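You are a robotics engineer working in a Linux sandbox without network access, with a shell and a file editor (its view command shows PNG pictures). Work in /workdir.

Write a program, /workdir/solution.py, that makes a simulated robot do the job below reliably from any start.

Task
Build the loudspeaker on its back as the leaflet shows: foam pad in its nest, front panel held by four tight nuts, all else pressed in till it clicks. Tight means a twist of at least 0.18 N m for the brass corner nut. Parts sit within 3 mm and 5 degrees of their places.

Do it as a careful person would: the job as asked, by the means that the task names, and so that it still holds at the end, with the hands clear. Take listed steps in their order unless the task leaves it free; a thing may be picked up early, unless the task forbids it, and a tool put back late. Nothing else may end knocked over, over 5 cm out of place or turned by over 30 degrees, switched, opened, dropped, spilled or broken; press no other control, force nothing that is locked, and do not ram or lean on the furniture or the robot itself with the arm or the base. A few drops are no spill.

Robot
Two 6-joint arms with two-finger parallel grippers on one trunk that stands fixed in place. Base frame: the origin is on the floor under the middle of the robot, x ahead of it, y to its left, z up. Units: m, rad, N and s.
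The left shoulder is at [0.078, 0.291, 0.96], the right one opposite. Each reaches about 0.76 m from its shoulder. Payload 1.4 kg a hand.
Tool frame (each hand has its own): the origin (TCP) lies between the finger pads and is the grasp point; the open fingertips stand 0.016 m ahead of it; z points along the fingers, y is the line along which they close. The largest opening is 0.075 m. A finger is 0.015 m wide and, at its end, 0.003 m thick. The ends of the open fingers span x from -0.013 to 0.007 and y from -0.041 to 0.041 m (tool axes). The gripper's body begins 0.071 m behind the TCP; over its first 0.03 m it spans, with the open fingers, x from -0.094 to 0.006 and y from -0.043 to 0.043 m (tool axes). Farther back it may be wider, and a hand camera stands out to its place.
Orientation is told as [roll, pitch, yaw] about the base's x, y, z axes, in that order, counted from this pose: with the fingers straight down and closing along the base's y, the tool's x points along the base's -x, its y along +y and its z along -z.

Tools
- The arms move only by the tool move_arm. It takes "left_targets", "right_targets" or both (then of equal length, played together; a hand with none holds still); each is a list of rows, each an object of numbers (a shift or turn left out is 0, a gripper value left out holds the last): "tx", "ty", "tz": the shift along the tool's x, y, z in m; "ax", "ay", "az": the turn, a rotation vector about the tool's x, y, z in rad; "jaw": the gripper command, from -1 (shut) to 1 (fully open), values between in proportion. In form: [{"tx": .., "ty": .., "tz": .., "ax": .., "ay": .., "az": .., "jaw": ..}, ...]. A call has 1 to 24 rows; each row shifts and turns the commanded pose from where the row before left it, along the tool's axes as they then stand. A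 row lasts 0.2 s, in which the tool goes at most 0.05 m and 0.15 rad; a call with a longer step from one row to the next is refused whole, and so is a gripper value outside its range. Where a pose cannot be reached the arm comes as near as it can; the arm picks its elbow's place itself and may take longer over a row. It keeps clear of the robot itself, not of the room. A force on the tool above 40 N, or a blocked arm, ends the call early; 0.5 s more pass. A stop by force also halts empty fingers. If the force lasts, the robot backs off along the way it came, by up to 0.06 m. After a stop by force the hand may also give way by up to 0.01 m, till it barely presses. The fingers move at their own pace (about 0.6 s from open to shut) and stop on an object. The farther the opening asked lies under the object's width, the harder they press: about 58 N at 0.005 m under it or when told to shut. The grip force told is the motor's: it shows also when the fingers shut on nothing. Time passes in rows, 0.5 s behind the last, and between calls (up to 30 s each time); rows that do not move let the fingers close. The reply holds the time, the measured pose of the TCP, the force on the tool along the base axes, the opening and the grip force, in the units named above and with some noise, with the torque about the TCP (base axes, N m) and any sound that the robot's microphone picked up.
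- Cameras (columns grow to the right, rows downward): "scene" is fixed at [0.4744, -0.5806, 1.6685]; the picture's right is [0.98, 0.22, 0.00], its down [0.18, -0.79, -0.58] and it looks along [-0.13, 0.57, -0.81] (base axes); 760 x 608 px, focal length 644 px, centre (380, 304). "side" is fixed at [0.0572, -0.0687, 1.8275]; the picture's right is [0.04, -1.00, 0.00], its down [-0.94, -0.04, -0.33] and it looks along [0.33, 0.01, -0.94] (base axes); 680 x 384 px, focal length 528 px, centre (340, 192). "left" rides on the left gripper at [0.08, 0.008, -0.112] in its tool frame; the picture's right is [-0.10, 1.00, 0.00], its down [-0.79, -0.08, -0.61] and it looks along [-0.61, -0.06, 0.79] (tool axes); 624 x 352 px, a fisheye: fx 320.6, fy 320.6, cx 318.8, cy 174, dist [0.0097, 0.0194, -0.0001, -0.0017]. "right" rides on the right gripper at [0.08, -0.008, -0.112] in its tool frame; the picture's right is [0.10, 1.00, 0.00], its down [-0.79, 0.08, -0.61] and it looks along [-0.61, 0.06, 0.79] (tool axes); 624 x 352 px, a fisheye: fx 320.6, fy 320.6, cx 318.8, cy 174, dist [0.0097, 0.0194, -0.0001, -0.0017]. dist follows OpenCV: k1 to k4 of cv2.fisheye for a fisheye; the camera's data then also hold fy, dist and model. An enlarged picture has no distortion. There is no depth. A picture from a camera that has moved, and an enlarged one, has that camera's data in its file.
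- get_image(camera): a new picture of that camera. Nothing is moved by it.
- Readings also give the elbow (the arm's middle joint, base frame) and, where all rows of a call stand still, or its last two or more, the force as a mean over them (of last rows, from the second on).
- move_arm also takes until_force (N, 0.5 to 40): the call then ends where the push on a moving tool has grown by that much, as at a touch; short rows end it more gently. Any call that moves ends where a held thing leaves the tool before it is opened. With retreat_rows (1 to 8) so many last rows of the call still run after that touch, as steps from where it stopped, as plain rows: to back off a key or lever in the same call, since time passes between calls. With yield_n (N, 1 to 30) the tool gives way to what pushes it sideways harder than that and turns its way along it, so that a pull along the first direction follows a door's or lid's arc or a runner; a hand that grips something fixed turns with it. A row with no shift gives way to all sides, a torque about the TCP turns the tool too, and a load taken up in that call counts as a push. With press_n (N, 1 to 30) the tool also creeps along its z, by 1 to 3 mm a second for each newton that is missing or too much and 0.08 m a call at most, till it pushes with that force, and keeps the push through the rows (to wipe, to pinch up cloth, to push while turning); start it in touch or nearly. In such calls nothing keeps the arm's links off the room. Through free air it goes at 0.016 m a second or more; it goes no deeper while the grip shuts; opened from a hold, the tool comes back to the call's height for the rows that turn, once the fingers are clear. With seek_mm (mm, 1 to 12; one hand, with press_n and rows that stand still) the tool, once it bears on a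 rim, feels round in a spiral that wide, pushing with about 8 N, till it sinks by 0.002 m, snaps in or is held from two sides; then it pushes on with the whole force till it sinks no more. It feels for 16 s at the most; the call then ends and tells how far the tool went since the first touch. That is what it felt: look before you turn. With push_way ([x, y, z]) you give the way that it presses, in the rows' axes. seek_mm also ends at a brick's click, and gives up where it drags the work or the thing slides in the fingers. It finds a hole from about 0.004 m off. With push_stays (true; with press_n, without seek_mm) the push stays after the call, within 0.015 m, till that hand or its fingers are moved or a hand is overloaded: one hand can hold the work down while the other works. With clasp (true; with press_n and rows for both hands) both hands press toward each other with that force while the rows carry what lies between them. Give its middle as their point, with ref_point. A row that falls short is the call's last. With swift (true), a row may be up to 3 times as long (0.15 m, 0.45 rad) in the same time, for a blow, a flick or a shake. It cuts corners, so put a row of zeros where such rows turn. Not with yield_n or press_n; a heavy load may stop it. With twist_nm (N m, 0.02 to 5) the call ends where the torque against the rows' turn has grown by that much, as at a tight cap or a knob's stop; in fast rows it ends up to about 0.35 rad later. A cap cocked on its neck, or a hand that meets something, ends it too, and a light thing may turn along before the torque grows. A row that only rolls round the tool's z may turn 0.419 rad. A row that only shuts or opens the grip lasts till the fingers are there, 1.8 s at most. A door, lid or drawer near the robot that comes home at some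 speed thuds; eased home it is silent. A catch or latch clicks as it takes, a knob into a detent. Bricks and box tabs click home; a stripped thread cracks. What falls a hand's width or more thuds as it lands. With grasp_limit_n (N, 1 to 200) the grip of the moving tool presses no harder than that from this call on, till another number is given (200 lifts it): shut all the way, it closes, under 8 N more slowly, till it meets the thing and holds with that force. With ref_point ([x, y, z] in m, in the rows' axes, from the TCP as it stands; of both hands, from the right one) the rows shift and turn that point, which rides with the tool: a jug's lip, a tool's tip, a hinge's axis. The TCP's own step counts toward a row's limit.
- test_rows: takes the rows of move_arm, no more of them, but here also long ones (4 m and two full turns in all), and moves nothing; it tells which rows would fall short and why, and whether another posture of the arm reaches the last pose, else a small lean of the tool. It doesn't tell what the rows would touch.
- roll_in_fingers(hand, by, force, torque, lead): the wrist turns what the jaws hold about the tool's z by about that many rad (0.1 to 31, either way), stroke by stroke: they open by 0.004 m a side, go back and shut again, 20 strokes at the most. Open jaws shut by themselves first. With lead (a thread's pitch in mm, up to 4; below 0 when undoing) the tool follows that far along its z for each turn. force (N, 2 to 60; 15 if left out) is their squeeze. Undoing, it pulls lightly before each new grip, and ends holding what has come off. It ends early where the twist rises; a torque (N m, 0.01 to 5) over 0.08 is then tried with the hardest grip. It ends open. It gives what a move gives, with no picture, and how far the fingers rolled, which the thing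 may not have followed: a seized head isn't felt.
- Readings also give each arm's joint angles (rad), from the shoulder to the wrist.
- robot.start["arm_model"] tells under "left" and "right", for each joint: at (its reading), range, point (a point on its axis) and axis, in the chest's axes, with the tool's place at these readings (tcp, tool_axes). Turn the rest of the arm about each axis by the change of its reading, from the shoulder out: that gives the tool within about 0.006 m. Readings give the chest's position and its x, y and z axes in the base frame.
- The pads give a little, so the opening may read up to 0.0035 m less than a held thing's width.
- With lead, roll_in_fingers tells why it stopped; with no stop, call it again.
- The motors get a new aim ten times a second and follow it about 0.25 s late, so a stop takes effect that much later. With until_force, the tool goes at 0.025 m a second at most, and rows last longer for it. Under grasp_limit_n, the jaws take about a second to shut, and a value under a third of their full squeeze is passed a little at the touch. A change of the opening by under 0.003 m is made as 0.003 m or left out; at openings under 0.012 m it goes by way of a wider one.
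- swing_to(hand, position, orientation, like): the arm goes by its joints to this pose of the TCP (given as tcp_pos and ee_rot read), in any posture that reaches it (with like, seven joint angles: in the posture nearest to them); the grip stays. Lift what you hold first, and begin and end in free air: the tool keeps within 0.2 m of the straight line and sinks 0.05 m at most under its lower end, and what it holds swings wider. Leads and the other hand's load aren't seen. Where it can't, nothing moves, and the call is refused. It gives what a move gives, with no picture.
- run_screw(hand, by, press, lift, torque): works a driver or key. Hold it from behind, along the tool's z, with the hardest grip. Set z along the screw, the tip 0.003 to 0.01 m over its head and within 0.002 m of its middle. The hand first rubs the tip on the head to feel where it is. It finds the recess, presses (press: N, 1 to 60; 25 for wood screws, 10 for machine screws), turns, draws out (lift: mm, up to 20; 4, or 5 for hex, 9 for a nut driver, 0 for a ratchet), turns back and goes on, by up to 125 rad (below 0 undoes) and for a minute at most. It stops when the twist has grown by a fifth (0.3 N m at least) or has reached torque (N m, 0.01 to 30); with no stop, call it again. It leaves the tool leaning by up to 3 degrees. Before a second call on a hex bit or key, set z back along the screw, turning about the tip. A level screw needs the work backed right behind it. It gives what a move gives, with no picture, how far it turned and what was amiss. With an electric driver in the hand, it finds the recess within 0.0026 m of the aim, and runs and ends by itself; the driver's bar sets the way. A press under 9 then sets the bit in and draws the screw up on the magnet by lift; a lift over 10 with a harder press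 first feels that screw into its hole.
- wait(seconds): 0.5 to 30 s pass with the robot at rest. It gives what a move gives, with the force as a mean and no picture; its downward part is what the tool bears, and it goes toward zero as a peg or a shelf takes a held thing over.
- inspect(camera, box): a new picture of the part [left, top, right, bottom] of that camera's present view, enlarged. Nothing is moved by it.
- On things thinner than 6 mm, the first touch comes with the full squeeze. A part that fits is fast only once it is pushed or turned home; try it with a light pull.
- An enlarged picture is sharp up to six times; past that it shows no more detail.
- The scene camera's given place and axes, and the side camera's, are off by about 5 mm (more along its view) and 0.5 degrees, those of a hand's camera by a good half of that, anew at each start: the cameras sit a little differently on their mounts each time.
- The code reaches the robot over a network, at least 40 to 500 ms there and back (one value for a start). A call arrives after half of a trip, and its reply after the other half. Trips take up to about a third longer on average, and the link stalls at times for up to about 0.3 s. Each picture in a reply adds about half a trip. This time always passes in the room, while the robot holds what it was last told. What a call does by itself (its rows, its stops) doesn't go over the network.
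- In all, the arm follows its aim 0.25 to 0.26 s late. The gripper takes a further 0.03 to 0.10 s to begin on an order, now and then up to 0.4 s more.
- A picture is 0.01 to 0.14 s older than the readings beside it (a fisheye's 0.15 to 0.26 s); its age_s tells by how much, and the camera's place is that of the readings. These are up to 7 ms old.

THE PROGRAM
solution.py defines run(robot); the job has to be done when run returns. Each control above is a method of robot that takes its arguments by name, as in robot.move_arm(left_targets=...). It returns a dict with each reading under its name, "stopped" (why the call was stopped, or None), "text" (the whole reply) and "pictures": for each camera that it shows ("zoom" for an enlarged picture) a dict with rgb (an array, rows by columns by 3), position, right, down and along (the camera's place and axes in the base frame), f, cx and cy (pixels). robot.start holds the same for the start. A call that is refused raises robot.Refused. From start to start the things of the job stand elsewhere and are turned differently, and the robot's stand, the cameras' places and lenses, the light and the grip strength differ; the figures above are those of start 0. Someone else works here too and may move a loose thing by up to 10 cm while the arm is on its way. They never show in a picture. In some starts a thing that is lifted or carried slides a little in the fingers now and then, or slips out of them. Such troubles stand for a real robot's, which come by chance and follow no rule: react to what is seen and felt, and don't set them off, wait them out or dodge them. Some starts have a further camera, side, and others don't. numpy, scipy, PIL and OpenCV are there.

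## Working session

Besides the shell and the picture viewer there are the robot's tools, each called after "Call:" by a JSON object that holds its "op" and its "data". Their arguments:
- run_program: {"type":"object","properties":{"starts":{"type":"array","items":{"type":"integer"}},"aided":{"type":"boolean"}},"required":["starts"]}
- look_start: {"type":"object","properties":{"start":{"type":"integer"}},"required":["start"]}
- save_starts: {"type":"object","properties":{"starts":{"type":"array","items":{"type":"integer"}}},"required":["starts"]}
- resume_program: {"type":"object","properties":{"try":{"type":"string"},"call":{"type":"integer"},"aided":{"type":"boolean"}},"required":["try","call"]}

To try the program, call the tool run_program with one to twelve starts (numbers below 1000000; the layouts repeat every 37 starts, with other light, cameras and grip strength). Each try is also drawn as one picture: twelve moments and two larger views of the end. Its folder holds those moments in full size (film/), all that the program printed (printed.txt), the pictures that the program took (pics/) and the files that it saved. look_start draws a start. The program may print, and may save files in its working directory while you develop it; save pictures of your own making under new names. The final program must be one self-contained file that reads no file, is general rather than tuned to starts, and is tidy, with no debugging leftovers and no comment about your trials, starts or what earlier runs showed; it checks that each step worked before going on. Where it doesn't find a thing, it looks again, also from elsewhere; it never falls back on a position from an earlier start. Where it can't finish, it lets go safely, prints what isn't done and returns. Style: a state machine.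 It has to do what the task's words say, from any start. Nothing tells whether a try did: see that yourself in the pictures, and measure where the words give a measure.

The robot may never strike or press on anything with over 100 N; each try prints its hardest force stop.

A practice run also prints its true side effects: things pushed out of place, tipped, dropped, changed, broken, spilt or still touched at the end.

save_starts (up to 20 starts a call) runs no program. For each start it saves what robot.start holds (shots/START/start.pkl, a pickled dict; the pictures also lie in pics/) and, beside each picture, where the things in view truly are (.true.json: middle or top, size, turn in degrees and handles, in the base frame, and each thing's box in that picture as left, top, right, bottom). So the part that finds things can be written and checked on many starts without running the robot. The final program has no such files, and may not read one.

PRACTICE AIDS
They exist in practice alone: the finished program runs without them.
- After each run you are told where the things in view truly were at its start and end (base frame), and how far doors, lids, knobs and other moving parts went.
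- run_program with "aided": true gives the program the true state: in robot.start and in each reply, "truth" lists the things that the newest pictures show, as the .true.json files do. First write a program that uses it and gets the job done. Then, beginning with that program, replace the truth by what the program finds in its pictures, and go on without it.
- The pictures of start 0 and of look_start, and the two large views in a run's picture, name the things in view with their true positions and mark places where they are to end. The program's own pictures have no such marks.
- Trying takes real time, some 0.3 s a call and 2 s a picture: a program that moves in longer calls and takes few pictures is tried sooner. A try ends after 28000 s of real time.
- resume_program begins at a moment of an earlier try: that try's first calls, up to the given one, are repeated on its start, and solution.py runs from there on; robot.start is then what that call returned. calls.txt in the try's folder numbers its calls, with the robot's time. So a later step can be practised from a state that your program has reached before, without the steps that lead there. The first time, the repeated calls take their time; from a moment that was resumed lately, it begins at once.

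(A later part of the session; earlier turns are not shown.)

```bash
cd /workdir; d=$(ls -d runs/* | tail -1); cat $d/printed.txt | cut -c1-420 | grep -v -e elbow -e 'chest '; ls $d/pics; cat $d/calls.txt
```

```text
time: 0.8
left_tcp_pos: [0.2829, 0.1679, 0.9848]
left_ee_rot: [0.002, 0.026, -0.012]
left_force: [0.7, -0.2, 0.0]
left_ft_torque: [-0.01, 0.03, 0.01]
left_gripper_width: 0.0749
left_grasp_force: 0.1
left_joint angles: [0.456, 0.12, 0.0, 1.682, 1.361, 1.56, 0.442]
right_tcp_pos: [0.2746, -0.4473, 1.0089]
right_ee_rot: [-0.014, 0.009, -0.016]
right_force: [0.2, -0.1, 0.3]
right_ft_torque: [0.0, 0.02, 0.0]
right_gripper_width: 0.0749
right_grasp_force: 0.0
right_joint angles: [-0.511, 0.103, 0.0, 1.604, 1.435, 1.588, -0.494]
left joints allow a turn about the tool's z of: [2.618, -1.571]
time: 1.9
left_tcp_pos: [0.3683, 0.1602, 0.9794]
left_ee_rot: [-0.019, -0.022, -0.002]
left_force: [-2.8, 1.2, -0.5]
left_ft_torque: [-0.06, -0.05, 0.04]
left_gripper_width: 0.0749
left_grasp_force: 0.2
left_joint angles: [0.374, 0.391, 0.0, 1.354, 1.368, 1.562, 0.374]
right_tcp_pos: [0.2806, -0.3685, 1.0072]
right_ee_rot: [-0.009, 0.014, 0.014]
right_force: [1.9, 0.5, 0.3]
right_ft_torque: [0.0, 0.03, 0.01]
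right_gripper_width: 0.0749
right_grasp_force: 0.1
right_joint angles: [-0.243, 0.017, 0.0, 1.702, 1.435, 1.583, -0.257]
left joints allow a turn about the tool's z of: [2.443, -1.745]
right joints allow a turn about the tool's z of: [2.443, -1.92]
time: 3.4
left_tcp_pos: [0.3661, 0.1613, 0.9812]
left_ee_rot: [-0.015, -0.014, -0.005]
left_force: [-2.8, 0.5, -1.2]
left_mean force: [-2.54, 0.56, -0.98]
left_ft_torque: [0.0, -0.01, 0.06]
left_gripper_width: 0.0749
left_grasp_force: 0.1
left_joint angles: [0.374, 0.391, 0.0, 1.349, 1.384, 1.562, 0.368]
right_tcp_pos: [0.2806, -0.367, 1.0076]
right_ee_rot: [-0.009, 0.014, -0.002]
right_force: [2.0, -0.2, 1.7]
right_mean force: [1.58, -0.66, 1.0]
right_ft_torque: [0.0, 0.0, 0.07]
right_gripper_width: 0.0749
right_grasp_force: 0.0
right_joint angles: [-0.241, 0.017, 0.0, 1.702, 1.435, 1.583, -0.241]
img real 1.01 ['stopped', 'text', 'taken', 'pictures'] ['left']
taken
insp real 1.25 ['stopped', 'text', '2.36 times; it has an f, cx and cy of its own', 'pictures'] ['zoom']
2.36 times; it has an f, cx and cy of its own
test real 0.19 ['stopped', 'text', 'left hand would fall short', 'pictures'] []
left hand would fall short: row 1, 2 (row 1: joint 4 at its end (1 is at the shoulder); short by 0.345 m and 0.0 rad; no clear posture reaches the last pose from here)
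time: 4.8
left_tcp_pos: [0.3659, 0.1615, 0.9812]
left_ee_rot: [-0.015, -0.014, -0.005]
left_force: [-2.7, -0.3, -1.5]
left_ft_torque: [-0.01, 0.0, 0.01]
left_gripper_width: 0.0749
left_grasp_force: 0.1
left_joint angles: [0.374, 0.391, 0.0, 1.349, 1.384, 1.562, 0.368]
right_tcp_pos: [0.3918, -0.2517, 0.9469]
right_ee_rot: [-0.005, 0.025, 0.047]
right_force: [-3.2, -0.2, -1.2]
right_ft_torque: [-0.03, 0.05, 0.05]
right_gripper_width: 0.0749
right_grasp_force: 0.1
right_joint angles: [0.134, 0.443, 0.0, 1.417, 1.307, 1.574, 0.087]
time: 6.0
left_tcp_pos: [0.3659, 0.1614, 0.9812]
left_ee_rot: [-0.015, -0.014, -0.005]
left_force: [-1.9, 1.2, -1.1]
left_mean force: [-2.43, 0.66, -1.15]
left_ft_torque: [0.02, 0.02, 0.0]
left_gripper_width: 0.0749
left_grasp_force: 0.0
left_joint angles: [0.374, 0.391, 0.0, 1.349, 1.384, 1.562, 0.368]
right_tcp_pos: [0.3944, -0.2501, 0.9484]
right_ee_rot: [-0.005, 0.014, 0.019]
right_force: [-2.8, -1.3, -0.2]
right_mean force: [-1.8, 0.34, -1.02]
right_ft_torque: [0.01, 0.03, 0.02]
right_gripper_width: 0.0
right_grasp_force: 40.5
right_joint angles: [0.134, 0.443, 0.0, 1.408, 1.304, 1.574, 0.115]
right joints allow a turn about the tool's z of: [1.92, -2.269]
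time: 8.1
left_tcp_pos: [0.3659, 0.1614, 0.9812]
left_ee_rot: [-0.015, -0.014, -0.005]
left_force: [-3.0, 0.9, -1.2]
left_mean force: [-2.32, 0.79, -1.17]
left_ft_torque: [-0.03, -0.05, 0.03]
left_gripper_width: 0.0749
left_grasp_force: 0.2
left_joint angles: [0.374, 0.391, 0.0, 1.349, 1.384, 1.562, 0.368]
right_tcp_pos: [0.3944, -0.2501, 0.9484]
right_ee_rot: [-0.005, 0.014, 0.019]
right_force: [-2.2, -0.3, -1.0]
right_mean force: [-2.02, -0.05, -0.62]
right_ft_torque: [0.0, 0.02, 0.0]
right_gripper_width: 0.0
right_grasp_force: 40.2
right_joint angles: [0.134, 0.443, 0.0, 1.408, 1.304, 1.574, 0.115]
fingers rolled: 0.0
strokes: 0
stopped: the jaws are shut, and hold nothing
time: 8.8
left_tcp_pos: [0.3662, 0.161, 0.9797]
left_ee_rot: [-0.016, -0.014, -0.007]
left_force: [-0.3, 0.0, 0.5]
left_ft_torque: [0.0, 0.03, 0.03]
left_gripper_width: 0.0749
left_grasp_force: 0.0
left_joint angles: [0.374, 0.391, 0.0, 1.354, 1.377, 1.562, 0.368]
right_tcp_pos: [0.3944, -0.2501, 0.9484]
right_ee_rot: [-0.005, 0.014, 0.019]
right_force: [-1.9, 0.0, -1.3]
right_ft_torque: [0.02, -0.01, 0.03]
right_gripper_width: 0.0
right_grasp_force: 40.5
right_joint angles: [0.134, 0.443, 0.0, 1.408, 1.304, 1.574, 0.115]
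left joints allow a turn about the tool's z of: [2.443, -1.745]
000_left.json
000_left.png
000_right.json
000_right.png
000_scene.json
000_scene.png
000_side.json
000_side.png
004_left.json
004_left.png
005_zoom.json
005_zoom.png
1 0.8 s move_arm
2 1.9 s move_arm
3 3.4 s wait
4 3.5 s get_image
5 3.6 s inspect
6 3.8 s test_rows
7 4.8 s swing_to
8 6.0 s move_arm
9 8.1 s roll_in_fingers
10 8.8 s move_arm
```

```bash
mkdir -p /workdir/dev; cd /workdir; cat > dev/base.py <<'EOF'
import numpy as np, cv2, json, pickle, time
from scipy.spatial.transform import Rotation as Rot
R0=np.diag([-1.,1.,-1.])
def rv(v): return Rot.from_rotvec(v).as_matrix()
def lg(R): return Rot.from_matrix(R).as_rotvec()
def pose(R=None,p=(0,0,0)):
    T=np.eye(4)
    if R is not None: T[:3,:3]=R
    T[:3,3]=p
    return T
def inv(T): return pose(T[:3,:3].T,-T[:3,:3].T@T[:3,3])
def rpy(a): return Rot.from_euler('xyz',a).as_matrix()@R0
def torpy(R): return Rot.from_matrix(R@R0).as_euler('xyz')
def down(yaw=0,pitch=0,roll=0):
    return rpy(np.radians([roll,pitch,yaw]))
J=[0,1,3,4,5,6]
class Kin:
    def __init__(s,start,side):
        m=start['arm_model'][side]
        s.c=np.array(start['chest position'])
        s.q0=np.array(m['at'])[J]; s.rng=np.array(m['range'])[J]
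        s.pt=np.array(m['point'])[J]+s.c
        s.ax=np.array(m['axis'])[J]; s.ax/=np.linalg.norm(s.ax,axis=1)[:,None]
        u,_,vt=np.linalg.svd(np.array(m['tool_axes']).T)
        s.T0=pose(u@vt,np.array(m['tcp'])+s.c)
    def fk(s,q,full=False):
        T=np.eye(4); P=[];A=[]
        for i in range(6):
            P.append(T[:3,:3]@s.pt[i]+T[:3,3]); A.append(T[:3,:3]@s.ax[i])
            R=cv2.Rodrigues(s.ax[i]*(q[i]-s.q0[i]))[0]
            T=T@pose(R,s.pt[i]-R@s.pt[i])
        T=T@s.T0
        return (T,np.array(P),np.array(A)) if full else T
    def jac(s,q):
        T,P,A=s.fk(q,True)
        return T,np.vstack([np.cross(A,T[:3,3]-P).T,A.T])
    def ik(s,T,q=None):
        q=s.q0.copy() if q is None else np.array(q,float)
        for _ in range(60):
            C,Jm=s.jac(q)
            e=np.r_[T[:3,3]-C[:3,3],lg(T[:3,:3]@C[:3,:3].T)]
            if np.abs(e).max()<1e-6: break
            d=np.linalg.solve(Jm.T@Jm+1e-5*np.eye(6),Jm.T@e)
            q=np.clip(q+d*min(1,0.4/np.abs(d).max()),s.rng[:,0],s.rng[:,1])
        return q,np.linalg.norm(e[:3])+0.2*np.linalg.norm(e[3:])
class Arm:
    def __init__(s,robot,side):
        s.r=robot;s.side=side;s.k=Kin(robot.start,side);s.take(robot.start);s.cmd=s.T.copy();s.log=[]
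    def take(s,r):
        s.last=r
        s.T=pose(rpy(r[s.side+'_ee_rot']),r[s.side+'_tcp_pos']); s.q=np.array(r[s.side+'_joint angles'])[J]
        s.F=np.array(r[s.side+'_force']); s.w=r[s.side+'_gripper_width']
        return r
    def swing(s,T):
        r=s.take(s.r.swing_to(hand=s.side,position=[float(x) for x in T[:3,3]],orientation=[float(x) for x in torpy(T[:3,:3])])); s.cmd=T.copy(); return r
    def rows(s,T,step=0.04,ang=0.14,n=None):
        d=T[:3,3]-s.cmd[:3,3]; w=lg(s.cmd[:3,:3].T@T[:3,:3])
        n=n or max(1,int(np.ceil(max(np.linalg.norm(d)/step,np.linalg.norm(w)/ang))))
        out=[]
        for i in range(n):
            R=s.cmd[:3,:3]@rv(w*i/n); t=R.T@d/n
            out.append(dict(zip(('tx','ty','tz','ax','ay','az'),map(float,np.r_[t,w/n]))))
        return out
    def go(s,T,step=0.04,ang=0.14,hold=0,jaw=None,n=None,**kw):
        rows=s.rows(T,step,ang,n)+[{} for _ in range(hold)]
        rows=[x or {'tx':0.0} for x in rows]
        if jaw is not None: rows[0]['jaw']=jaw
        for i in range(0,len(rows),24):
            r=s.take(s.r.move_arm(**{s.side+'_targets':rows[i:i+24]},**kw))
            if r['stopped']: print('STOP',r['stopped']); break
        s.cmd=T.copy()
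        return r
    def jaw(s,v,**kw):
        return s.take(s.r.move_arm(**{s.side+'_targets':[{'jaw':v}]},**kw))
def shot(robot,cam,box=None):
    r=robot.get_image(camera=cam) if box is None else robot.inspect(camera=cam,box=[int(b) for b in box])
    return list(r['pictures'].values())[0]
EOF
cat > solution.py <<'EOF'
import sys; sys.path.insert(0,'/workdir/dev')
from base import *
def run(robot):
    L=Arm(robot,'left');R=Arm(robot,'right')
    data=[]
    def rec(a,boxes=(None,)):
        a.take(robot.wait(seconds=0.6))
        for b in boxes:
            p=shot(robot,a.side,b)
            data.append(dict(side=a.side,cmd=a.cmd.copy(),T=a.T.copy(),q=a.q.copy(),pic=p,box=b,w=a.w))
            print(len(data)-1,a.side,b,p['rgb'].shape,p['f'],p['cx'],p['cy'],np.round(a.T[:3,3]-a.cmd[:3,3],4),np.round(np.degrees(lg(a.T[:3,:3]@a.cmd[:3,:3].T)),2))
    L.swing(pose(down(),(0.44,0.044,0.95)))
    rec(L,(None,[140,0,490,350],[0,0,624,352],[219,74,419,274]))
    L.go(pose(down(0,20),(0.42,0.044,0.93))); rec(L,(None,[140,0,490,350]))
    L.go(pose(down(0,10),(0.50,0.044,0.90))); rec(L,(None,[140,0,490,350]))
    L.go(pose(down(0,10),(0.50,0.22,0.93))); rec(L,(None,[140,0,490,350]))
    L.go(pose(down(0,10),(0.36,0.35,0.84))); rec(L,(None,[140,0,490,350]))
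    L.jaw(-1); rec(L,(None,[219,74,419,274]))
    L.jaw(0); rec(L,(None,[140,0,490,350]))
    L.jaw(1)
    R.swing(pose(down(),(0.40,-0.22,0.86))); rec(R,(None,[140,0,490,350]))
    R.go(pose(down(),(0.52,-0.18,0.88))); rec(R,(None,[140,0,490,350]))
    pickle.dump(data,open('data.pkl','wb'))
EOF
```

```text
(no output)
```

Call:
{"op": "run_program", "data": {"starts": [0], "aided": true}}

```text
start 0: the program crashed; ended at 0 s after 1 calls; force stops 0; side effects: none; picture: runs/004_start0/film.png
truly, at the start (base frame, m): yellow foam pad middle [0.551, 0.369, 0.784], turned -90.0 degrees; cream front panel middle [0.476, 0.222, 0.789], turned -90.0 degrees; green crossover board middle [0.337, 0.389, 0.785], turned -90.0 degrees; blue capacitor middle [0.326, 0.311, 0.779], turned 12.0 degrees; brass corner nut middle [0.371, -0.086, 0.776], turned -90.0 degrees; brass corner nut middle [0.344, -0.112, 0.776], turned -170.0 degrees; brass corner nut middle [0.371, -0.202, 0.776], turned -90.0 degrees; brass corner nut middle [0.371, -0.26, 0.776], turned -90.0 degrees; woofer middle [0.556, -0.116, 0.803], turned -90.0 degrees; silver trim ring middle [0.556, -0.256, 0.775], turned -90.0 degrees; tweeter middle [0.375, -0.319, 0.786], turned -124.0 degrees; grey port tube middle [0.424, -0.206, 0.785], turned -145.0 degrees; grey port tube middle [0.431, -0.047, 0.785], turned 86.0 degrees; speaker cabinet middle [0.476, 0.044, 0.823], turned -90.0 degrees; speaker work board middle [0.476, 0.044, 0.773], turned -90.0 degrees
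truly, at the end (base frame, m): yellow foam pad middle [0.551, 0.369, 0.784], turned -90.0 degrees; cream front panel middle [0.476, 0.222, 0.789], turned -90.0 degrees; green crossover board middle [0.337, 0.389, 0.785], turned -90.0 degrees; blue capacitor middle [0.326, 0.311, 0.779], turned 12.0 degrees; brass corner nut middle [0.371, -0.086, 0.776], turned -90.0 degrees; brass corner nut middle [0.344, -0.112, 0.776], turned -170.0 degrees; brass corner nut middle [0.371, -0.202, 0.776], turned -90.0 degrees; brass corner nut middle [0.371, -0.26, 0.776], turned -90.0 degrees; woofer middle [0.556, -0.116, 0.803], turned -90.0 degrees; silver trim ring middle [0.556, -0.256, 0.775], turned -90.0 degrees; tweeter middle [0.375, -0.319, 0.786], turned -124.0 degrees; grey port tube middle [0.424, -0.206, 0.785], turned -145.0 degrees; grey port tube middle [0.431, -0.047, 0.785], turned 86.0 degrees; speaker cabinet middle [0.476, 0.044, 0.823], turned -90.0 degrees; speaker work board middle [0.476, 0.044, 0.773], turned -90.0 degrees
Traceback (most recent call last):
  File "solution.py", line 12, in run
    L.swing(pose(down(),(0.44,0.044,0.95)))
    ~~~~~~~^^^^^^^^^^^^^^^^^^^^^^^^^^^^^^^^
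  File "/workdir/dev/base.py", line 55, in swing
    r=s.take(s.r.swing_to(hand=s.side,position=[float(x) for x in T[:3,3]],orientation=[float(x) for x in torpy(T[:3,:3])])); s.cmd=T.copy(); return r
             ~~~~~~~~~~~~^^^^^^^^^^^^^^^^^^^^^^^^^^^^^^^^^^^^^^^^^^^^^^^^^^^^^^^^^^^^^^^^^^^^^^^^^^^^^^^^^^^^^^^^^^^^^^^^^^
Refused: it found no way there; nothing moved
```

```bash
cd /workdir; cat > dev/reach.py <<'EOF'
import sys; sys.path.insert(0,'/workdir/dev')
from base import *
st=pickle.load(open('shots/0/start.pkl','rb'))
print(st.keys())
run=st
K={s:Kin(st,s) for s in ('left','right')}
for s in K:
    k=K[s]
    T,P,A=k.fk(np.array([0,0,np.pi/2,0,np.pi/2,0]),True)
    print(s);print(np.round(P,4));print(np.round(A,4));print(np.round(T,4))
def mintilt(side,p,yaws=(0,)):
    k=K[side]; sh=np.array([0.06,0.3 if side=='left' else -0.3]); az=np.degrees(np.arctan2(p[1]-sh[1],p[0]-sh[0]))
    for t in range(0,70,2):
        for y in yaws:
            R=rv([0,0,np.radians(az)])@rv([0,-np.radians(t),0])@rv([0,0,np.radians(y)])@R0
            q,e=k.ik(pose(R,p),[0,0.8,1.0,1.0,1.57,0])
            if e<1e-3 and q[2]>0.35: return t
    return 99
sites={'studFL':(.098,.058,.872),'studFR':(.098,-.058,.872),'studNL':(-.098,.058,.872),'studNR':(-.098,-.058,.872),'xover':(.05,.015,.805),'xoverHi':(.05,.015,.90),'foam':(-.04,0,.80),'tweet':(.065,0,.875),'woof':(-.045,0,.885),'woofHi':(-.045,0,.93),'pickW':(.08,-.16,.825),'pickRing':(.035,-.3,.785),'pickFoam':(.075,.325,.79),'pickPanel':(.02,.178,.795)}
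for b in [(0.326,.044),(.376,-.106),(.426,.094),(.426,-.106),(.476,-.056),(.476,.044),(.526,.044)]:
    print(b,' '.join(f"{n}:{mintilt('left',np.array(p)+[b[0],b[1],0])}/{mintilt('right',np.array(p)+[b[0],b[1],0])}" for n,p in sites.items()))
EOF
python3 dev/reach.py
```

```text
dict_keys(['stopped', 'text', 'time', 'left_tcp_pos', 'left_ee_rot', 'left_force', 'left_ft_torque', 'left_gripper_width', 'left_grasp_force', 'left_joint angles', 'left_elbow', 'right_tcp_pos', 'right_ee_rot', 'right_force', 'right_ft_torque', 'right_gripper_width', 'right_grasp_force', 'right_joint angles', 'right_elbow', 'chest position', 'chest axes', 'pictures', 'arm_model'])
left
[[0.0599 0.3001 0.9188]
 [0.0799 0.3001 0.9597]
 [0.0799 0.3001 1.2237]
 [0.3249 0.3    1.2837]
 [0.3988 0.3001 1.3232]
 [0.4342 0.3001 1.2837]]
[[ 0.e+00  0.e+00 -1.e+00]
 [-0.e+00  1.e+00  0.e+00]
 [-0.e+00  1.e+00 -0.e+00]
 [-0.e+00  1.e+00  0.e+00]
 [-1.e-04 -0.e+00  1.e+00]
 [-1.e+00 -1.e-04 -0.e+00]]
[[-0.0000e+00 -1.0000e-04  1.0000e+00  5.6510e-01]
 [ 1.0000e-04  1.0000e+00  1.0000e-04  3.0010e-01]
 [-1.0000e+00  1.0000e-04 -0.0000e+00  1.2397e+00]
 [ 0.0000e+00  0.0000e+00  0.0000e+00  1.0000e+00]]
right
[[ 0.0599 -0.2999  0.9188]
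 [ 0.08   -0.2999  0.9597]
 [ 0.0799 -0.2998  1.2237]
 [ 0.3249 -0.2998  1.2837]
 [ 0.3989 -0.2999  1.3232]
 [ 0.4342 -0.3     1.2837]]
[[ 0.e+00  0.e+00  1.e+00]
 [-0.e+00  1.e+00  0.e+00]
 [-0.e+00  1.e+00 -0.e+00]
 [-0.e+00  1.e+00  0.e+00]
 [ 0.e+00  0.e+00 -1.e+00]
 [ 1.e+00  2.e-04  0.e+00]]
[[-0.0000e+00 -1.0000e-04  1.0000e+00  5.6520e-01]
 [-0.0000e+00  1.0000e+00  1.0000e-04 -2.9990e-01]
 [-1.0000e+00 -0.0000e+00 -0.0000e+00  1.2397e+00]
 [ 0.0000e+00  0.0000e+00  0.0000e+00  1.0000e+00]]
(0.326, 0.044) studFL:0/18 studFR:4/0 studNL:0/0 studNR:0/0 xover:0/0 xoverHi:0/6 foam:0/0 tweet:0/4 woof:0/0 woofHi:0/0 pickW:16/0 pickRing:36/0 pickFoam:0/99 pickPanel:0/26
(0.376, -0.106) studFL:18/6 studFR:36/0 studNL:0/0 studNR:12/0 xover:14/0 xoverHi:20/0 foam:2/0 tweet:22/0 woof:6/0 woofHi:12/0 pickW:52/0 pickRing:99/0 pickFoam:0/40 pickPanel:0/4
(0.426, 0.094) studFL:6/42 studFR:16/26 studNL:0/14 studNR:0/0 xover:0/24 xoverHi:2/30 foam:0/8 tweet:4/28 woof:0/12 woofHi:0/16 pickW:24/6 pickRing:38/0 pickFoam:0/99 pickPanel:0/50
(0.426, -0.106) studFL:28/16 studFR:44/4 studNL:0/0 studNR:18/0 xover:22/0 xoverHi:28/4 foam:10/0 tweet:30/2 woof:14/0 woofHi:18/0 pickW:60/0 pickRing:99/0 pickFoam:0/48 pickPanel:0/12
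(0.476, -0.056) studFL:30/30 studFR:46/20 studNL:0/0 studNR:14/0 xover:22/12 xoverHi:28/18 foam:8/0 tweet:32/18 woof:14/0 woofHi:18/2 pickW:60/6 pickRing:99/0 pickFoam:2/99 pickPanel:0/30
(0.476, 0.044) studFL:20/44 studFR:32/28 studNL:0/12 studNR:0/0 xover:10/26 xoverHi:16/30 foam:0/6 tweet:20/30 woof:0/12 woofHi:4/16 pickW:40/12 pickRing:60/0 pickFoam:4/99 pickPanel:0/48
(0.526, 0.044) studFL:32/54 studFR:42/38 studNL:0/20 studNR:4/0 xover:22/34 xoverHi:26/40 foam:4/16 tweet:30/40 woof:8/20 woofHi:12/24 pickW:50/24 pickRing:99/4 pickFoam:14/99 pickPanel:2/58
```

```bash
cd /workdir; cat >> dev/base.py <<'EOF'
def lean(side,p,tilt,yaw=0,az=None,roll=0):
    sh=np.array([0.06,0.3 if side=='left' else -0.3])
    if az is None: az=np.degrees(np.arctan2(p[1]-sh[1],p[0]-sh[0]))
    return pose(rv([0,0,np.radians(az)])@rv([0,-np.radians(tilt),0])@rv([np.radians(roll),0,0])@rv([0,0,np.radians(yaw)])@R0,p)
EOF
cat > solution.py <<'EOF'
import sys; sys.path.insert(0,'/workdir/dev')
from base import *
def run(robot):
    L=Arm(robot,'left');R=Arm(robot,'right')
    data=[]
    def rec(a,boxes=(None,)):
        a.take(robot.wait(seconds=0.6))
        for b in boxes:
            p=shot(robot,a.side,b)
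            data.append(dict(side=a.side,cmd=a.cmd.copy(),T=a.T.copy(),q=a.q.copy(),pic=p,box=b,w=a.w))
            print(len(data)-1,a.side,b,p['rgb'].shape,p['f'],p['cx'],p['cy'],np.round(a.T[:3,3]-a.cmd[:3,3],4),np.round(np.degrees(lg(a.T[:3,:3]@a.cmd[:3,:3].T)),2))
    B=[140,0,490,350]
    L.swing(lean('left',(0.40,0.1,0.95),0))
    rec(L,(None,B,[0,0,624,352],[219,74,419,274]))
    L.go(lean('left',(0.46,0.044,0.92),10,az=0)); rec(L,(None,B))
    L.go(lean('left',(0.52,0.044,0.89),22,az=0)); rec(L,(None,B))
    L.go(lean('left',(0.50,0.22,0.92),6)); rec(L,(None,B))
    L.go(lean('left',(0.35,0.37,0.83),0)); rec(L,(None,B))
    L.jaw(-1); rec(L,(None,[219,74,419,274]))
    L.jaw(0); rec(L,(None,B))
    L.jaw(1)
    R.swing(lean('right',(0.40,-0.22,0.86),0)); rec(R,(None,B))
    R.go(lean('right',(0.52,-0.18,0.88),10)); rec(R,(None,B))
    R.go(lean('right',(0.40,-0.1,0.97),10));
    L.go(lean('left',(0.45,0.15,0.97),10,az=0));
    R.go(lean('right',(0.45,0.0,0.98),50,az=60)); rec(R,(None,B))
    pickle.dump(data,open('data.pkl','wb'))
EOF
```

```text
(no output)
```

Call:
{"op": "run_program", "data": {"starts": [0], "aided": true}}

```text
start 0: the program ran to its end; ended at 32 s after 45 calls; force stops 0; side effects: none; picture: runs/005_start0/film.png
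truly, at the start (base frame, m): yellow foam pad middle [0.551, 0.369, 0.784], turned -90.0 degrees; cream front panel middle [0.476, 0.222, 0.789], turned -90.0 degrees; green crossover board middle [0.337, 0.389, 0.785], turned -90.0 degrees; blue capacitor middle [0.326, 0.311, 0.779], turned 12.0 degrees; brass corner nut middle [0.371, -0.086, 0.776], turned -90.0 degrees; brass corner nut middle [0.344, -0.112, 0.776], turned -170.0 degrees; brass corner nut middle [0.371, -0.202, 0.776], turned -90.0 degrees; brass corner nut middle [0.371, -0.26, 0.776], turned -90.0 degrees; woofer middle [0.556, -0.116, 0.803], turned -90.0 degrees; silver trim ring middle [0.556, -0.256, 0.775], turned -90.0 degrees; tweeter middle [0.375, -0.319, 0.786], turned -124.0 degrees; grey port tube middle [0.424, -0.206, 0.785], turned -145.0 degrees; grey port tube middle [0.431, -0.047, 0.785], turned 86.0 degrees; speaker cabinet middle [0.476, 0.044, 0.823], turned -90.0 degrees; speaker work board middle [0.476, 0.044, 0.773], turned -90.0 degrees
truly, at the end (base frame, m): yellow foam pad middle [0.551, 0.369, 0.784], turned -90.0 degrees; cream front panel middle [0.476, 0.222, 0.789], turned -90.0 degrees; green crossover board middle [0.337, 0.389, 0.785], turned -90.0 degrees; blue capacitor middle [0.326, 0.311, 0.779], turned 12.0 degrees; brass corner nut middle [0.371, -0.086, 0.776], turned -90.0 degrees; brass corner nut middle [0.344, -0.112, 0.776], turned -170.0 degrees; brass corner nut middle [0.371, -0.202, 0.776], turned -90.0 degrees; brass corner nut middle [0.371, -0.26, 0.776], turned -90.0 degrees; woofer middle [0.556, -0.116, 0.803], turned -90.0 degrees; silver trim ring middle [0.556, -0.256, 0.775], turned -90.0 degrees; tweeter middle [0.375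, -0.319, 0.786], turned -124.0 degrees; grey port tube middle [0.424, -0.206, 0.785], turned -145.0 degrees; grey port tube middle [0.431, -0.047, 0.785], turned 86.0 degrees; speaker cabinet middle [0.476, 0.044, 0.823], turned -90.0 degrees; speaker work board middle [0.476, 0.044, 0.773], turned -90.0 degrees; loudspeaker leaflet middle [0.73, -0.038, 0.893], turned -90.0 degrees
0 left None (352, 624, 3) 320.6 318.8 174.0 [-0.0012  0.0021 -0.0004] [-0.33  0.46  0.96]
1 left [140, 0, 490, 350] (624, 624, 3) 459.3 320.2 309.7 [-0.0012  0.0021 -0.0004] [-0.33  0.46  0.96]
2 left [0, 0, 624, 352] (624, 624, 3) 190.5 325.7 309.1 [-0.0012  0.0021 -0.0004] [-0.33  0.46  0.96]
3 left [219, 74, 419, 274] (624, 624, 3) 937.4 311.0 311.8 [-0.0012  0.0021 -0.0004] [-0.33  0.46  0.96]
4 left None (352, 624, 3) 320.6 318.8 174.0 [-0.005   0.0068  0.0068] [-0.11  0.89 -0.13]
5 left [140, 0, 490, 350] (624, 624, 3) 459.3 320.2 309.7 [-0.005   0.0068  0.0068] [-0.11  0.89 -0.13]
6 left None (352, 624, 3) 320.6 318.8 174.0 [-0.0034 -0.0062  0.0121] [-1.22 -0.29  0.02]
7 left [140, 0, 490, 350] (624, 624, 3) 459.3 320.2 309.7 [-0.0034 -0.0062  0.0121] [-1.22 -0.29  0.02]
8 left None (352, 624, 3) 320.6 318.8 174.0 [ 0.0013  0.0001 -0.0109] [0.42 0.72 0.65]
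9 left [140, 0, 490, 350] (624, 624, 3) 459.3 320.2 309.7 [ 0.0013  0.0001 -0.0109] [0.42 0.72 0.65]
10 left None (352, 624, 3) 320.6 318.8 174.0 [-0.0002  0.0005 -0.0045] [0.15 1.57 0.4 ]
11 left [140, 0, 490, 350] (624, 624, 3) 459.3 320.2 309.7 [-0.0002  0.0005 -0.0045] [0.15 1.57 0.4 ]
12 left None (352, 624, 3) 320.6 318.8 174.0 [-0.0004  0.0007 -0.0045] [0.15 1.57 0.29]
13 left [219, 74, 419, 274] (624, 624, 3) 937.4 311.0 311.8 [-0.0004  0.0007 -0.0045] [0.15 1.57 0.29]
14 left None (352, 624, 3) 320.6 318.8 174.0 [-0.0004  0.0008 -0.0044] [0.15 1.57 0.29]
15 left [140, 0, 490, 350] (624, 624, 3) 459.3 320.2 309.7 [-0.0004  0.0008 -0.0044] [0.15 1.57 0.29]
16 right None (352, 624, 3) 320.6 318.8 174.0 [-0.0012  0.001   0.0065] [ 0.04 -0.17  1.08]
17 right [140, 0, 490, 350] (624, 624, 3) 459.3 320.2 309.7 [-0.0012  0.001   0.0065] [ 0.04 -0.17  1.08]
18 right None (352, 624, 3) 320.6 318.8 174.0 [ 0.0019 -0.002   0.006 ] [ 0.17 -1.29  0.42]
19 right [140, 0, 490, 350] (624, 624, 3) 459.3 320.2 309.7 [ 0.0019 -0.002   0.006 ] [ 0.17 -1.29  0.42]
20 right None (352, 624, 3) 320.6 318.8 174.0 [ 0.003  -0.0029 -0.0112] [-1.01  1.62 -1.54]
21 right [140, 0, 490, 350] (624, 624, 3) 459.3 320.2 309.7 [ 0.003  -0.0029 -0.0112] [-1.01  1.62 -1.54]
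```

```bash
cd /workdir; cat > dev/mont.py <<'EOF'
import sys,pickle,numpy as np
from PIL import Image, ImageDraw
def mont(ims,cols,out='/workdir/view/m.png',size=None,labels=None):
    ims=[Image.fromarray(i) if isinstance(i,np.ndarray) else Image.open(i).convert('RGB') if isinstance(i,str) else i for i in ims]
    if size:
        ims=[i.resize((int(i.width*size/max(i.size)),int(i.height*size/max(i.size))),Image.LANCZOS) for i in ims]
    W=max(i.width for i in ims);H=max(i.height for i in ims)
    M=Image.new('RGB',(W*cols,H*((len(ims)+cols-1)//cols)))
    for k,i in enumerate(ims):
        M.paste(i,((k%cols)*W,(k//cols)*H))
        if labels: ImageDraw.Draw(M).text(((k%cols)*W+3,(k//cols)*H+3),str(labels[k]),fill=(255,255,0))
    M.save(out)
if __name__=='__main__':
    cols=int(sys.argv[1]); size=int(sys.argv[2]) or None
    mont(sys.argv[3:],cols,size=size,labels=[a.split('/')[-1] for a in sys.argv[3:]])
EOF
python3 - <<'EOF'
import sys; sys.path.insert(0,'/workdir/dev')
from mont import *
d=pickle.load(open('runs/005_start0/data.pkl','rb'))
mont([d[i]['pic']['rgb'] for i in (1,5,7,9)],2,'view/a.png')
mont([d[i]['pic']['rgb'] for i in (11,13,15,19)],2,'view/b.png')
EOF
```

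```text
(no output)
```

View /workdir/view/a.png

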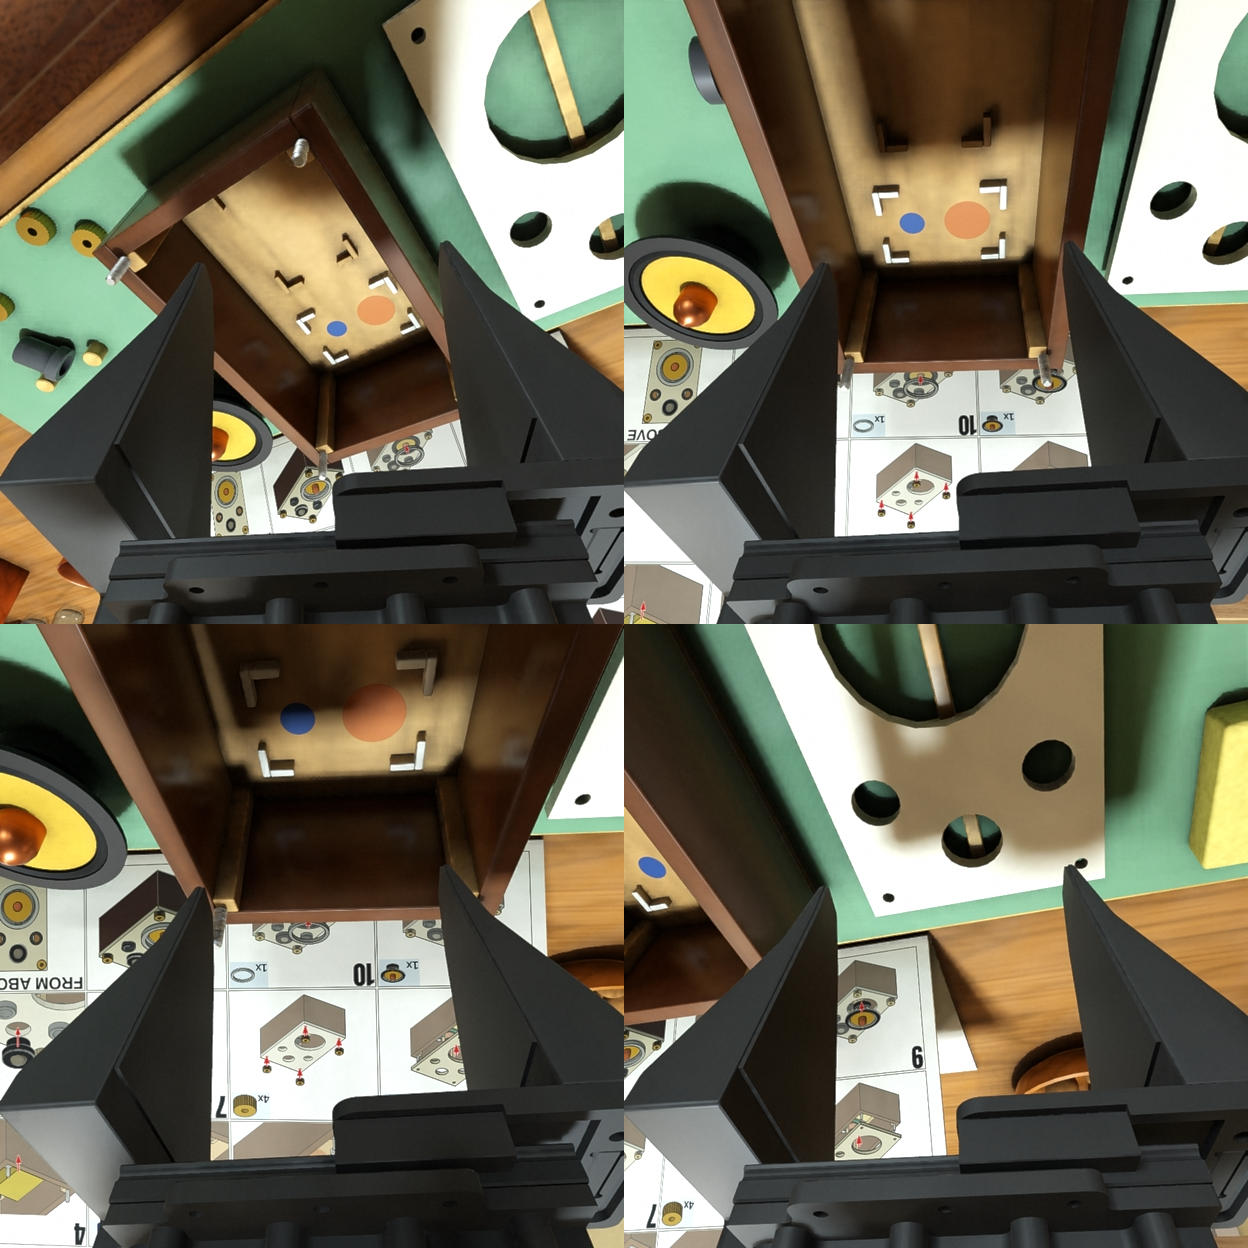

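View /workdir/view/b.png

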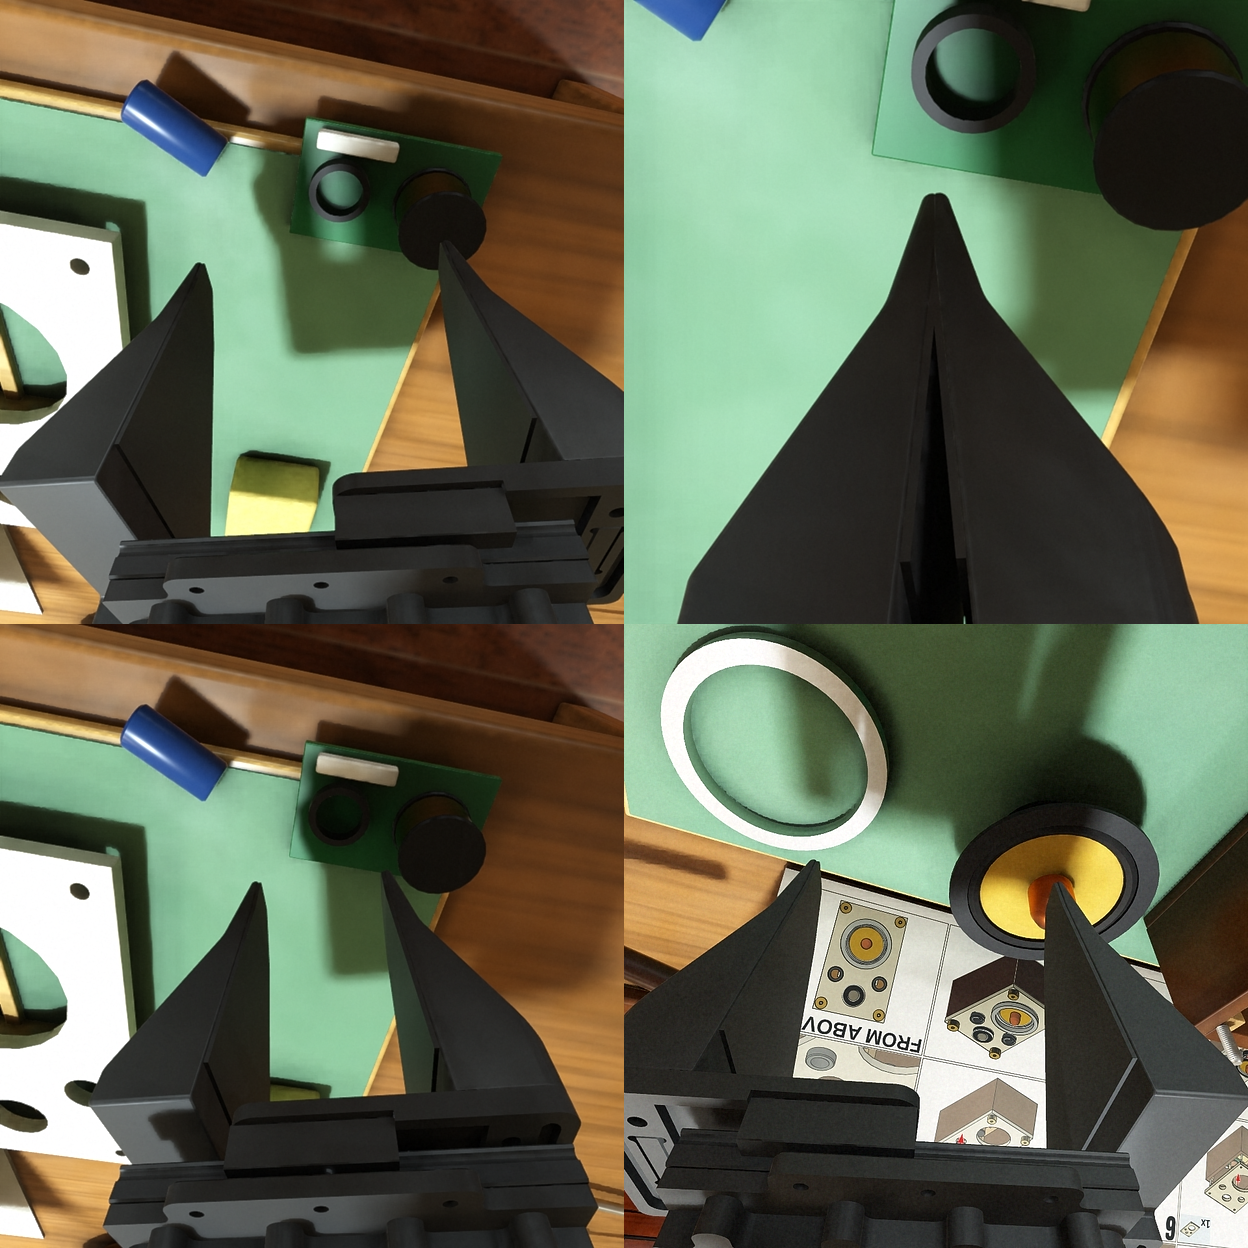

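```bash
cd /workdir; cat > solution.py <<'EOF'
import sys; sys.path.insert(0,'/workdir/dev')
from base import *
def run(robot):
    L=Arm(robot,'left');R=Arm(robot,'right')
    data=[]
    def rec(a,boxes=(None,)):
        r=a.take(robot.wait(seconds=0.6)); L.take(r);R.take(r)
        for b in boxes:
            p=shot(robot,a.side,b)
            data.append(dict(side=a.side,cmd=a.cmd.copy(),T=a.T.copy(),q=a.q.copy(),pic=p,box=b,w=a.w,TL=L.T.copy(),TR=R.T.copy(),wl=L.w))
            print(len(data)-1,a.side,b,p['rgb'].shape,p['f'],p['cx'],p['cy'],np.round(a.T[:3,3]-a.cmd[:3,3],4),np.round(np.degrees(lg(a.T[:3,:3]@a.cmd[:3,:3].T)),2))
    B=[140,0,490,350]
    L.swing(lean('left',(0.33,0.1,0.95),0,az=0))
    R.swing(lean('right',(0.33,-0.16,1.00),50,az=90)); rec(R,(B,[200,0,440,240]))
    L.go(lean('left',(0.33,0.1,0.95),0,az=-90)); rec(R,(B,[200,0,440,240]))
    L.jaw(-1); rec(R,(B,[200,0,440,240]))
    L.go(lean('left',(0.33,0.1,0.95),0,az=0));rec(R,(B,[200,0,440,240]))
    L.go(lean('left',(0.33,0.1,0.95),0,az=70));rec(R,(B,[200,0,440,240]))
    L.jaw(1); rec(R,(B,[200,0,440,240]))
    L.go(lean('left',(0.33,0.2,0.95),0,az=0));
    R.swing(lean('right',(0.55,-0.04,0.98),35,az=0)); rec(R,(None,B,[200,0,440,240],[100,0,340,200],[300,0,540,200]))
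    pickle.dump(data,open('data.pkl','wb'))
EOF
```

```text
(no output)
```

Call:
{"op": "run_program", "data": {"starts": [0], "aided": true}}

```text
start 0: the program ran to its end; ended at 27 s after 33 calls; force stops 0; side effects: none; picture: runs/006_start0/film.png
truly, at the start (base frame, m): yellow foam pad middle [0.551, 0.369, 0.784], turned -90.0 degrees; cream front panel middle [0.476, 0.222, 0.789], turned -90.0 degrees; green crossover board middle [0.337, 0.389, 0.785], turned -90.0 degrees; blue capacitor middle [0.326, 0.311, 0.779], turned 12.0 degrees; brass corner nut middle [0.371, -0.086, 0.776], turned -90.0 degrees; brass corner nut middle [0.344, -0.112, 0.776], turned -170.0 degrees; brass corner nut middle [0.371, -0.202, 0.776], turned -90.0 degrees; brass corner nut middle [0.371, -0.26, 0.776], turned -90.0 degrees; woofer middle [0.556, -0.116, 0.803], turned -90.0 degrees; silver trim ring middle [0.556, -0.256, 0.775], turned -90.0 degrees; tweeter middle [0.375, -0.319, 0.786], turned -124.0 degrees; grey port tube middle [0.424, -0.206, 0.785], turned -145.0 degrees; grey port tube middle [0.431, -0.047, 0.785], turned 86.0 degrees; speaker cabinet middle [0.476, 0.044, 0.823], turned -90.0 degrees; speaker work board middle [0.476, 0.044, 0.773], turned -90.0 degrees
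truly, at the end (base frame, m): yellow foam pad middle [0.551, 0.369, 0.784], turned -90.0 degrees; cream front panel middle [0.476, 0.222, 0.789], turned -90.0 degrees; green crossover board middle [0.337, 0.389, 0.785], turned -90.0 degrees; blue capacitor middle [0.326, 0.311, 0.779], turned 12.0 degrees; brass corner nut middle [0.371, -0.086, 0.776], turned -90.0 degrees; brass corner nut middle [0.344, -0.112, 0.776], turned -170.0 degrees; brass corner nut middle [0.371, -0.202, 0.776], turned -90.0 degrees; brass corner nut middle [0.371, -0.26, 0.776], turned -90.0 degrees; woofer middle [0.556, -0.116, 0.803], turned -90.0 degrees; silver trim ring middle [0.556, -0.256, 0.775], turned -90.0 degrees; tweeter middle [0.375, -0.319, 0.786], turned -124.0 degrees; grey port tube middle [0.424, -0.206, 0.785], turned -145.0 degrees; grey port tube middle [0.431, -0.047, 0.785], turned 86.0 degrees; speaker cabinet middle [0.476, 0.044, 0.823], turned -90.0 degrees; loudspeaker leaflet middle [0.73, -0.038, 0.893], turned -90.0 degrees; speaker work board middle [0.476, 0.044, 0.773], turned -90.0 degrees
0 right [140, 0, 490, 350] (624, 624, 3) 459.3 320.2 309.7 [ 0.0011 -0.0027 -0.0023] [-1.39  1.18 -0.76]
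1 right [200, 0, 440, 240] (624, 624, 3) 716.6 308.4 459.9 [ 0.0011 -0.0027 -0.0023] [-1.39  1.18 -0.76]
2 right [140, 0, 490, 350] (624, 624, 3) 459.3 320.2 309.7 [ 0.0011 -0.0028 -0.0023] [-1.28  1.14 -0.8 ]
3 right [200, 0, 440, 240] (624, 624, 3) 716.6 308.4 459.9 [ 0.0011 -0.0028 -0.0023] [-1.28  1.14 -0.8 ]
4 right [140, 0, 490, 350] (624, 624, 3) 459.3 320.2 309.7 [ 0.0011 -0.0028 -0.0023] [-1.28  1.14 -0.8 ]
5 right [200, 0, 440, 240] (624, 624, 3) 716.6 308.4 459.9 [ 0.0011 -0.0028 -0.0023] [-1.28  1.14 -0.8 ]
6 right [140, 0, 490, 350] (624, 624, 3) 459.3 320.2 309.7 [ 0.0011 -0.0028 -0.0023] [-1.28  1.14 -0.8 ]
7 right [200, 0, 440, 240] (624, 624, 3) 716.6 308.4 459.9 [ 0.0011 -0.0028 -0.0023] [-1.28  1.14 -0.8 ]
8 right [140, 0, 490, 350] (624, 624, 3) 459.3 320.2 309.7 [ 0.0011 -0.0028 -0.0023] [-1.28  1.14 -0.8 ]
9 right [200, 0, 440, 240] (624, 624, 3) 716.6 308.4 459.9 [ 0.0011 -0.0028 -0.0023] [-1.28  1.14 -0.8 ]
10 right [140, 0, 490, 350] (624, 624, 3) 459.3 320.2 309.7 [ 0.0011 -0.0028 -0.0023] [-1.28  1.14 -0.8 ]
11 right [200, 0, 440, 240] (624, 624, 3) 716.6 308.4 459.9 [ 0.0011 -0.0028 -0.0023] [-1.28  1.14 -0.8 ]
12 right None (352, 624, 3) 320.6 318.8 174.0 [-0.0042  0.0011  0.0033] [0.23 0.4  1.37]
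13 right [140, 0, 490, 350] (624, 624, 3) 459.3 320.2 309.7 [-0.0042  0.0011  0.0033] [0.23 0.4  1.37]
14 right [200, 0, 440, 240] (624, 624, 3) 716.6 308.4 459.9 [-0.0042  0.0011  0.0033] [0.23 0.4  1.37]
15 right [100, 0, 340, 200] (624, 624, 3) 638.4 577.0 510.7 [-0.0042  0.0011  0.0033] [0.23 0.4  1.37]
16 right [300, 0, 540, 200] (624, 624, 3) 634.9 41.0 510.5 [-0.0042  0.0011  0.0033] [0.23 0.4  1.37]
```

```bash
cd /workdir; python3 - <<'EOF'
import sys,glob; sys.path.insert(0,'/workdir/dev')
from mont import *
d=pickle.load(open(sorted(glob.glob('runs/*'))[-1]+'/data.pkl','rb'))
mont([d[i]['pic']['rgb'] for i in (1,3,5,7,9,11)],3,'view/a.png')
mont([d[i]['pic']['rgb'][::-1,::-1].copy() for i in (14,15)],2,'view/b.png')
EOF
```

```text
(no output)
```

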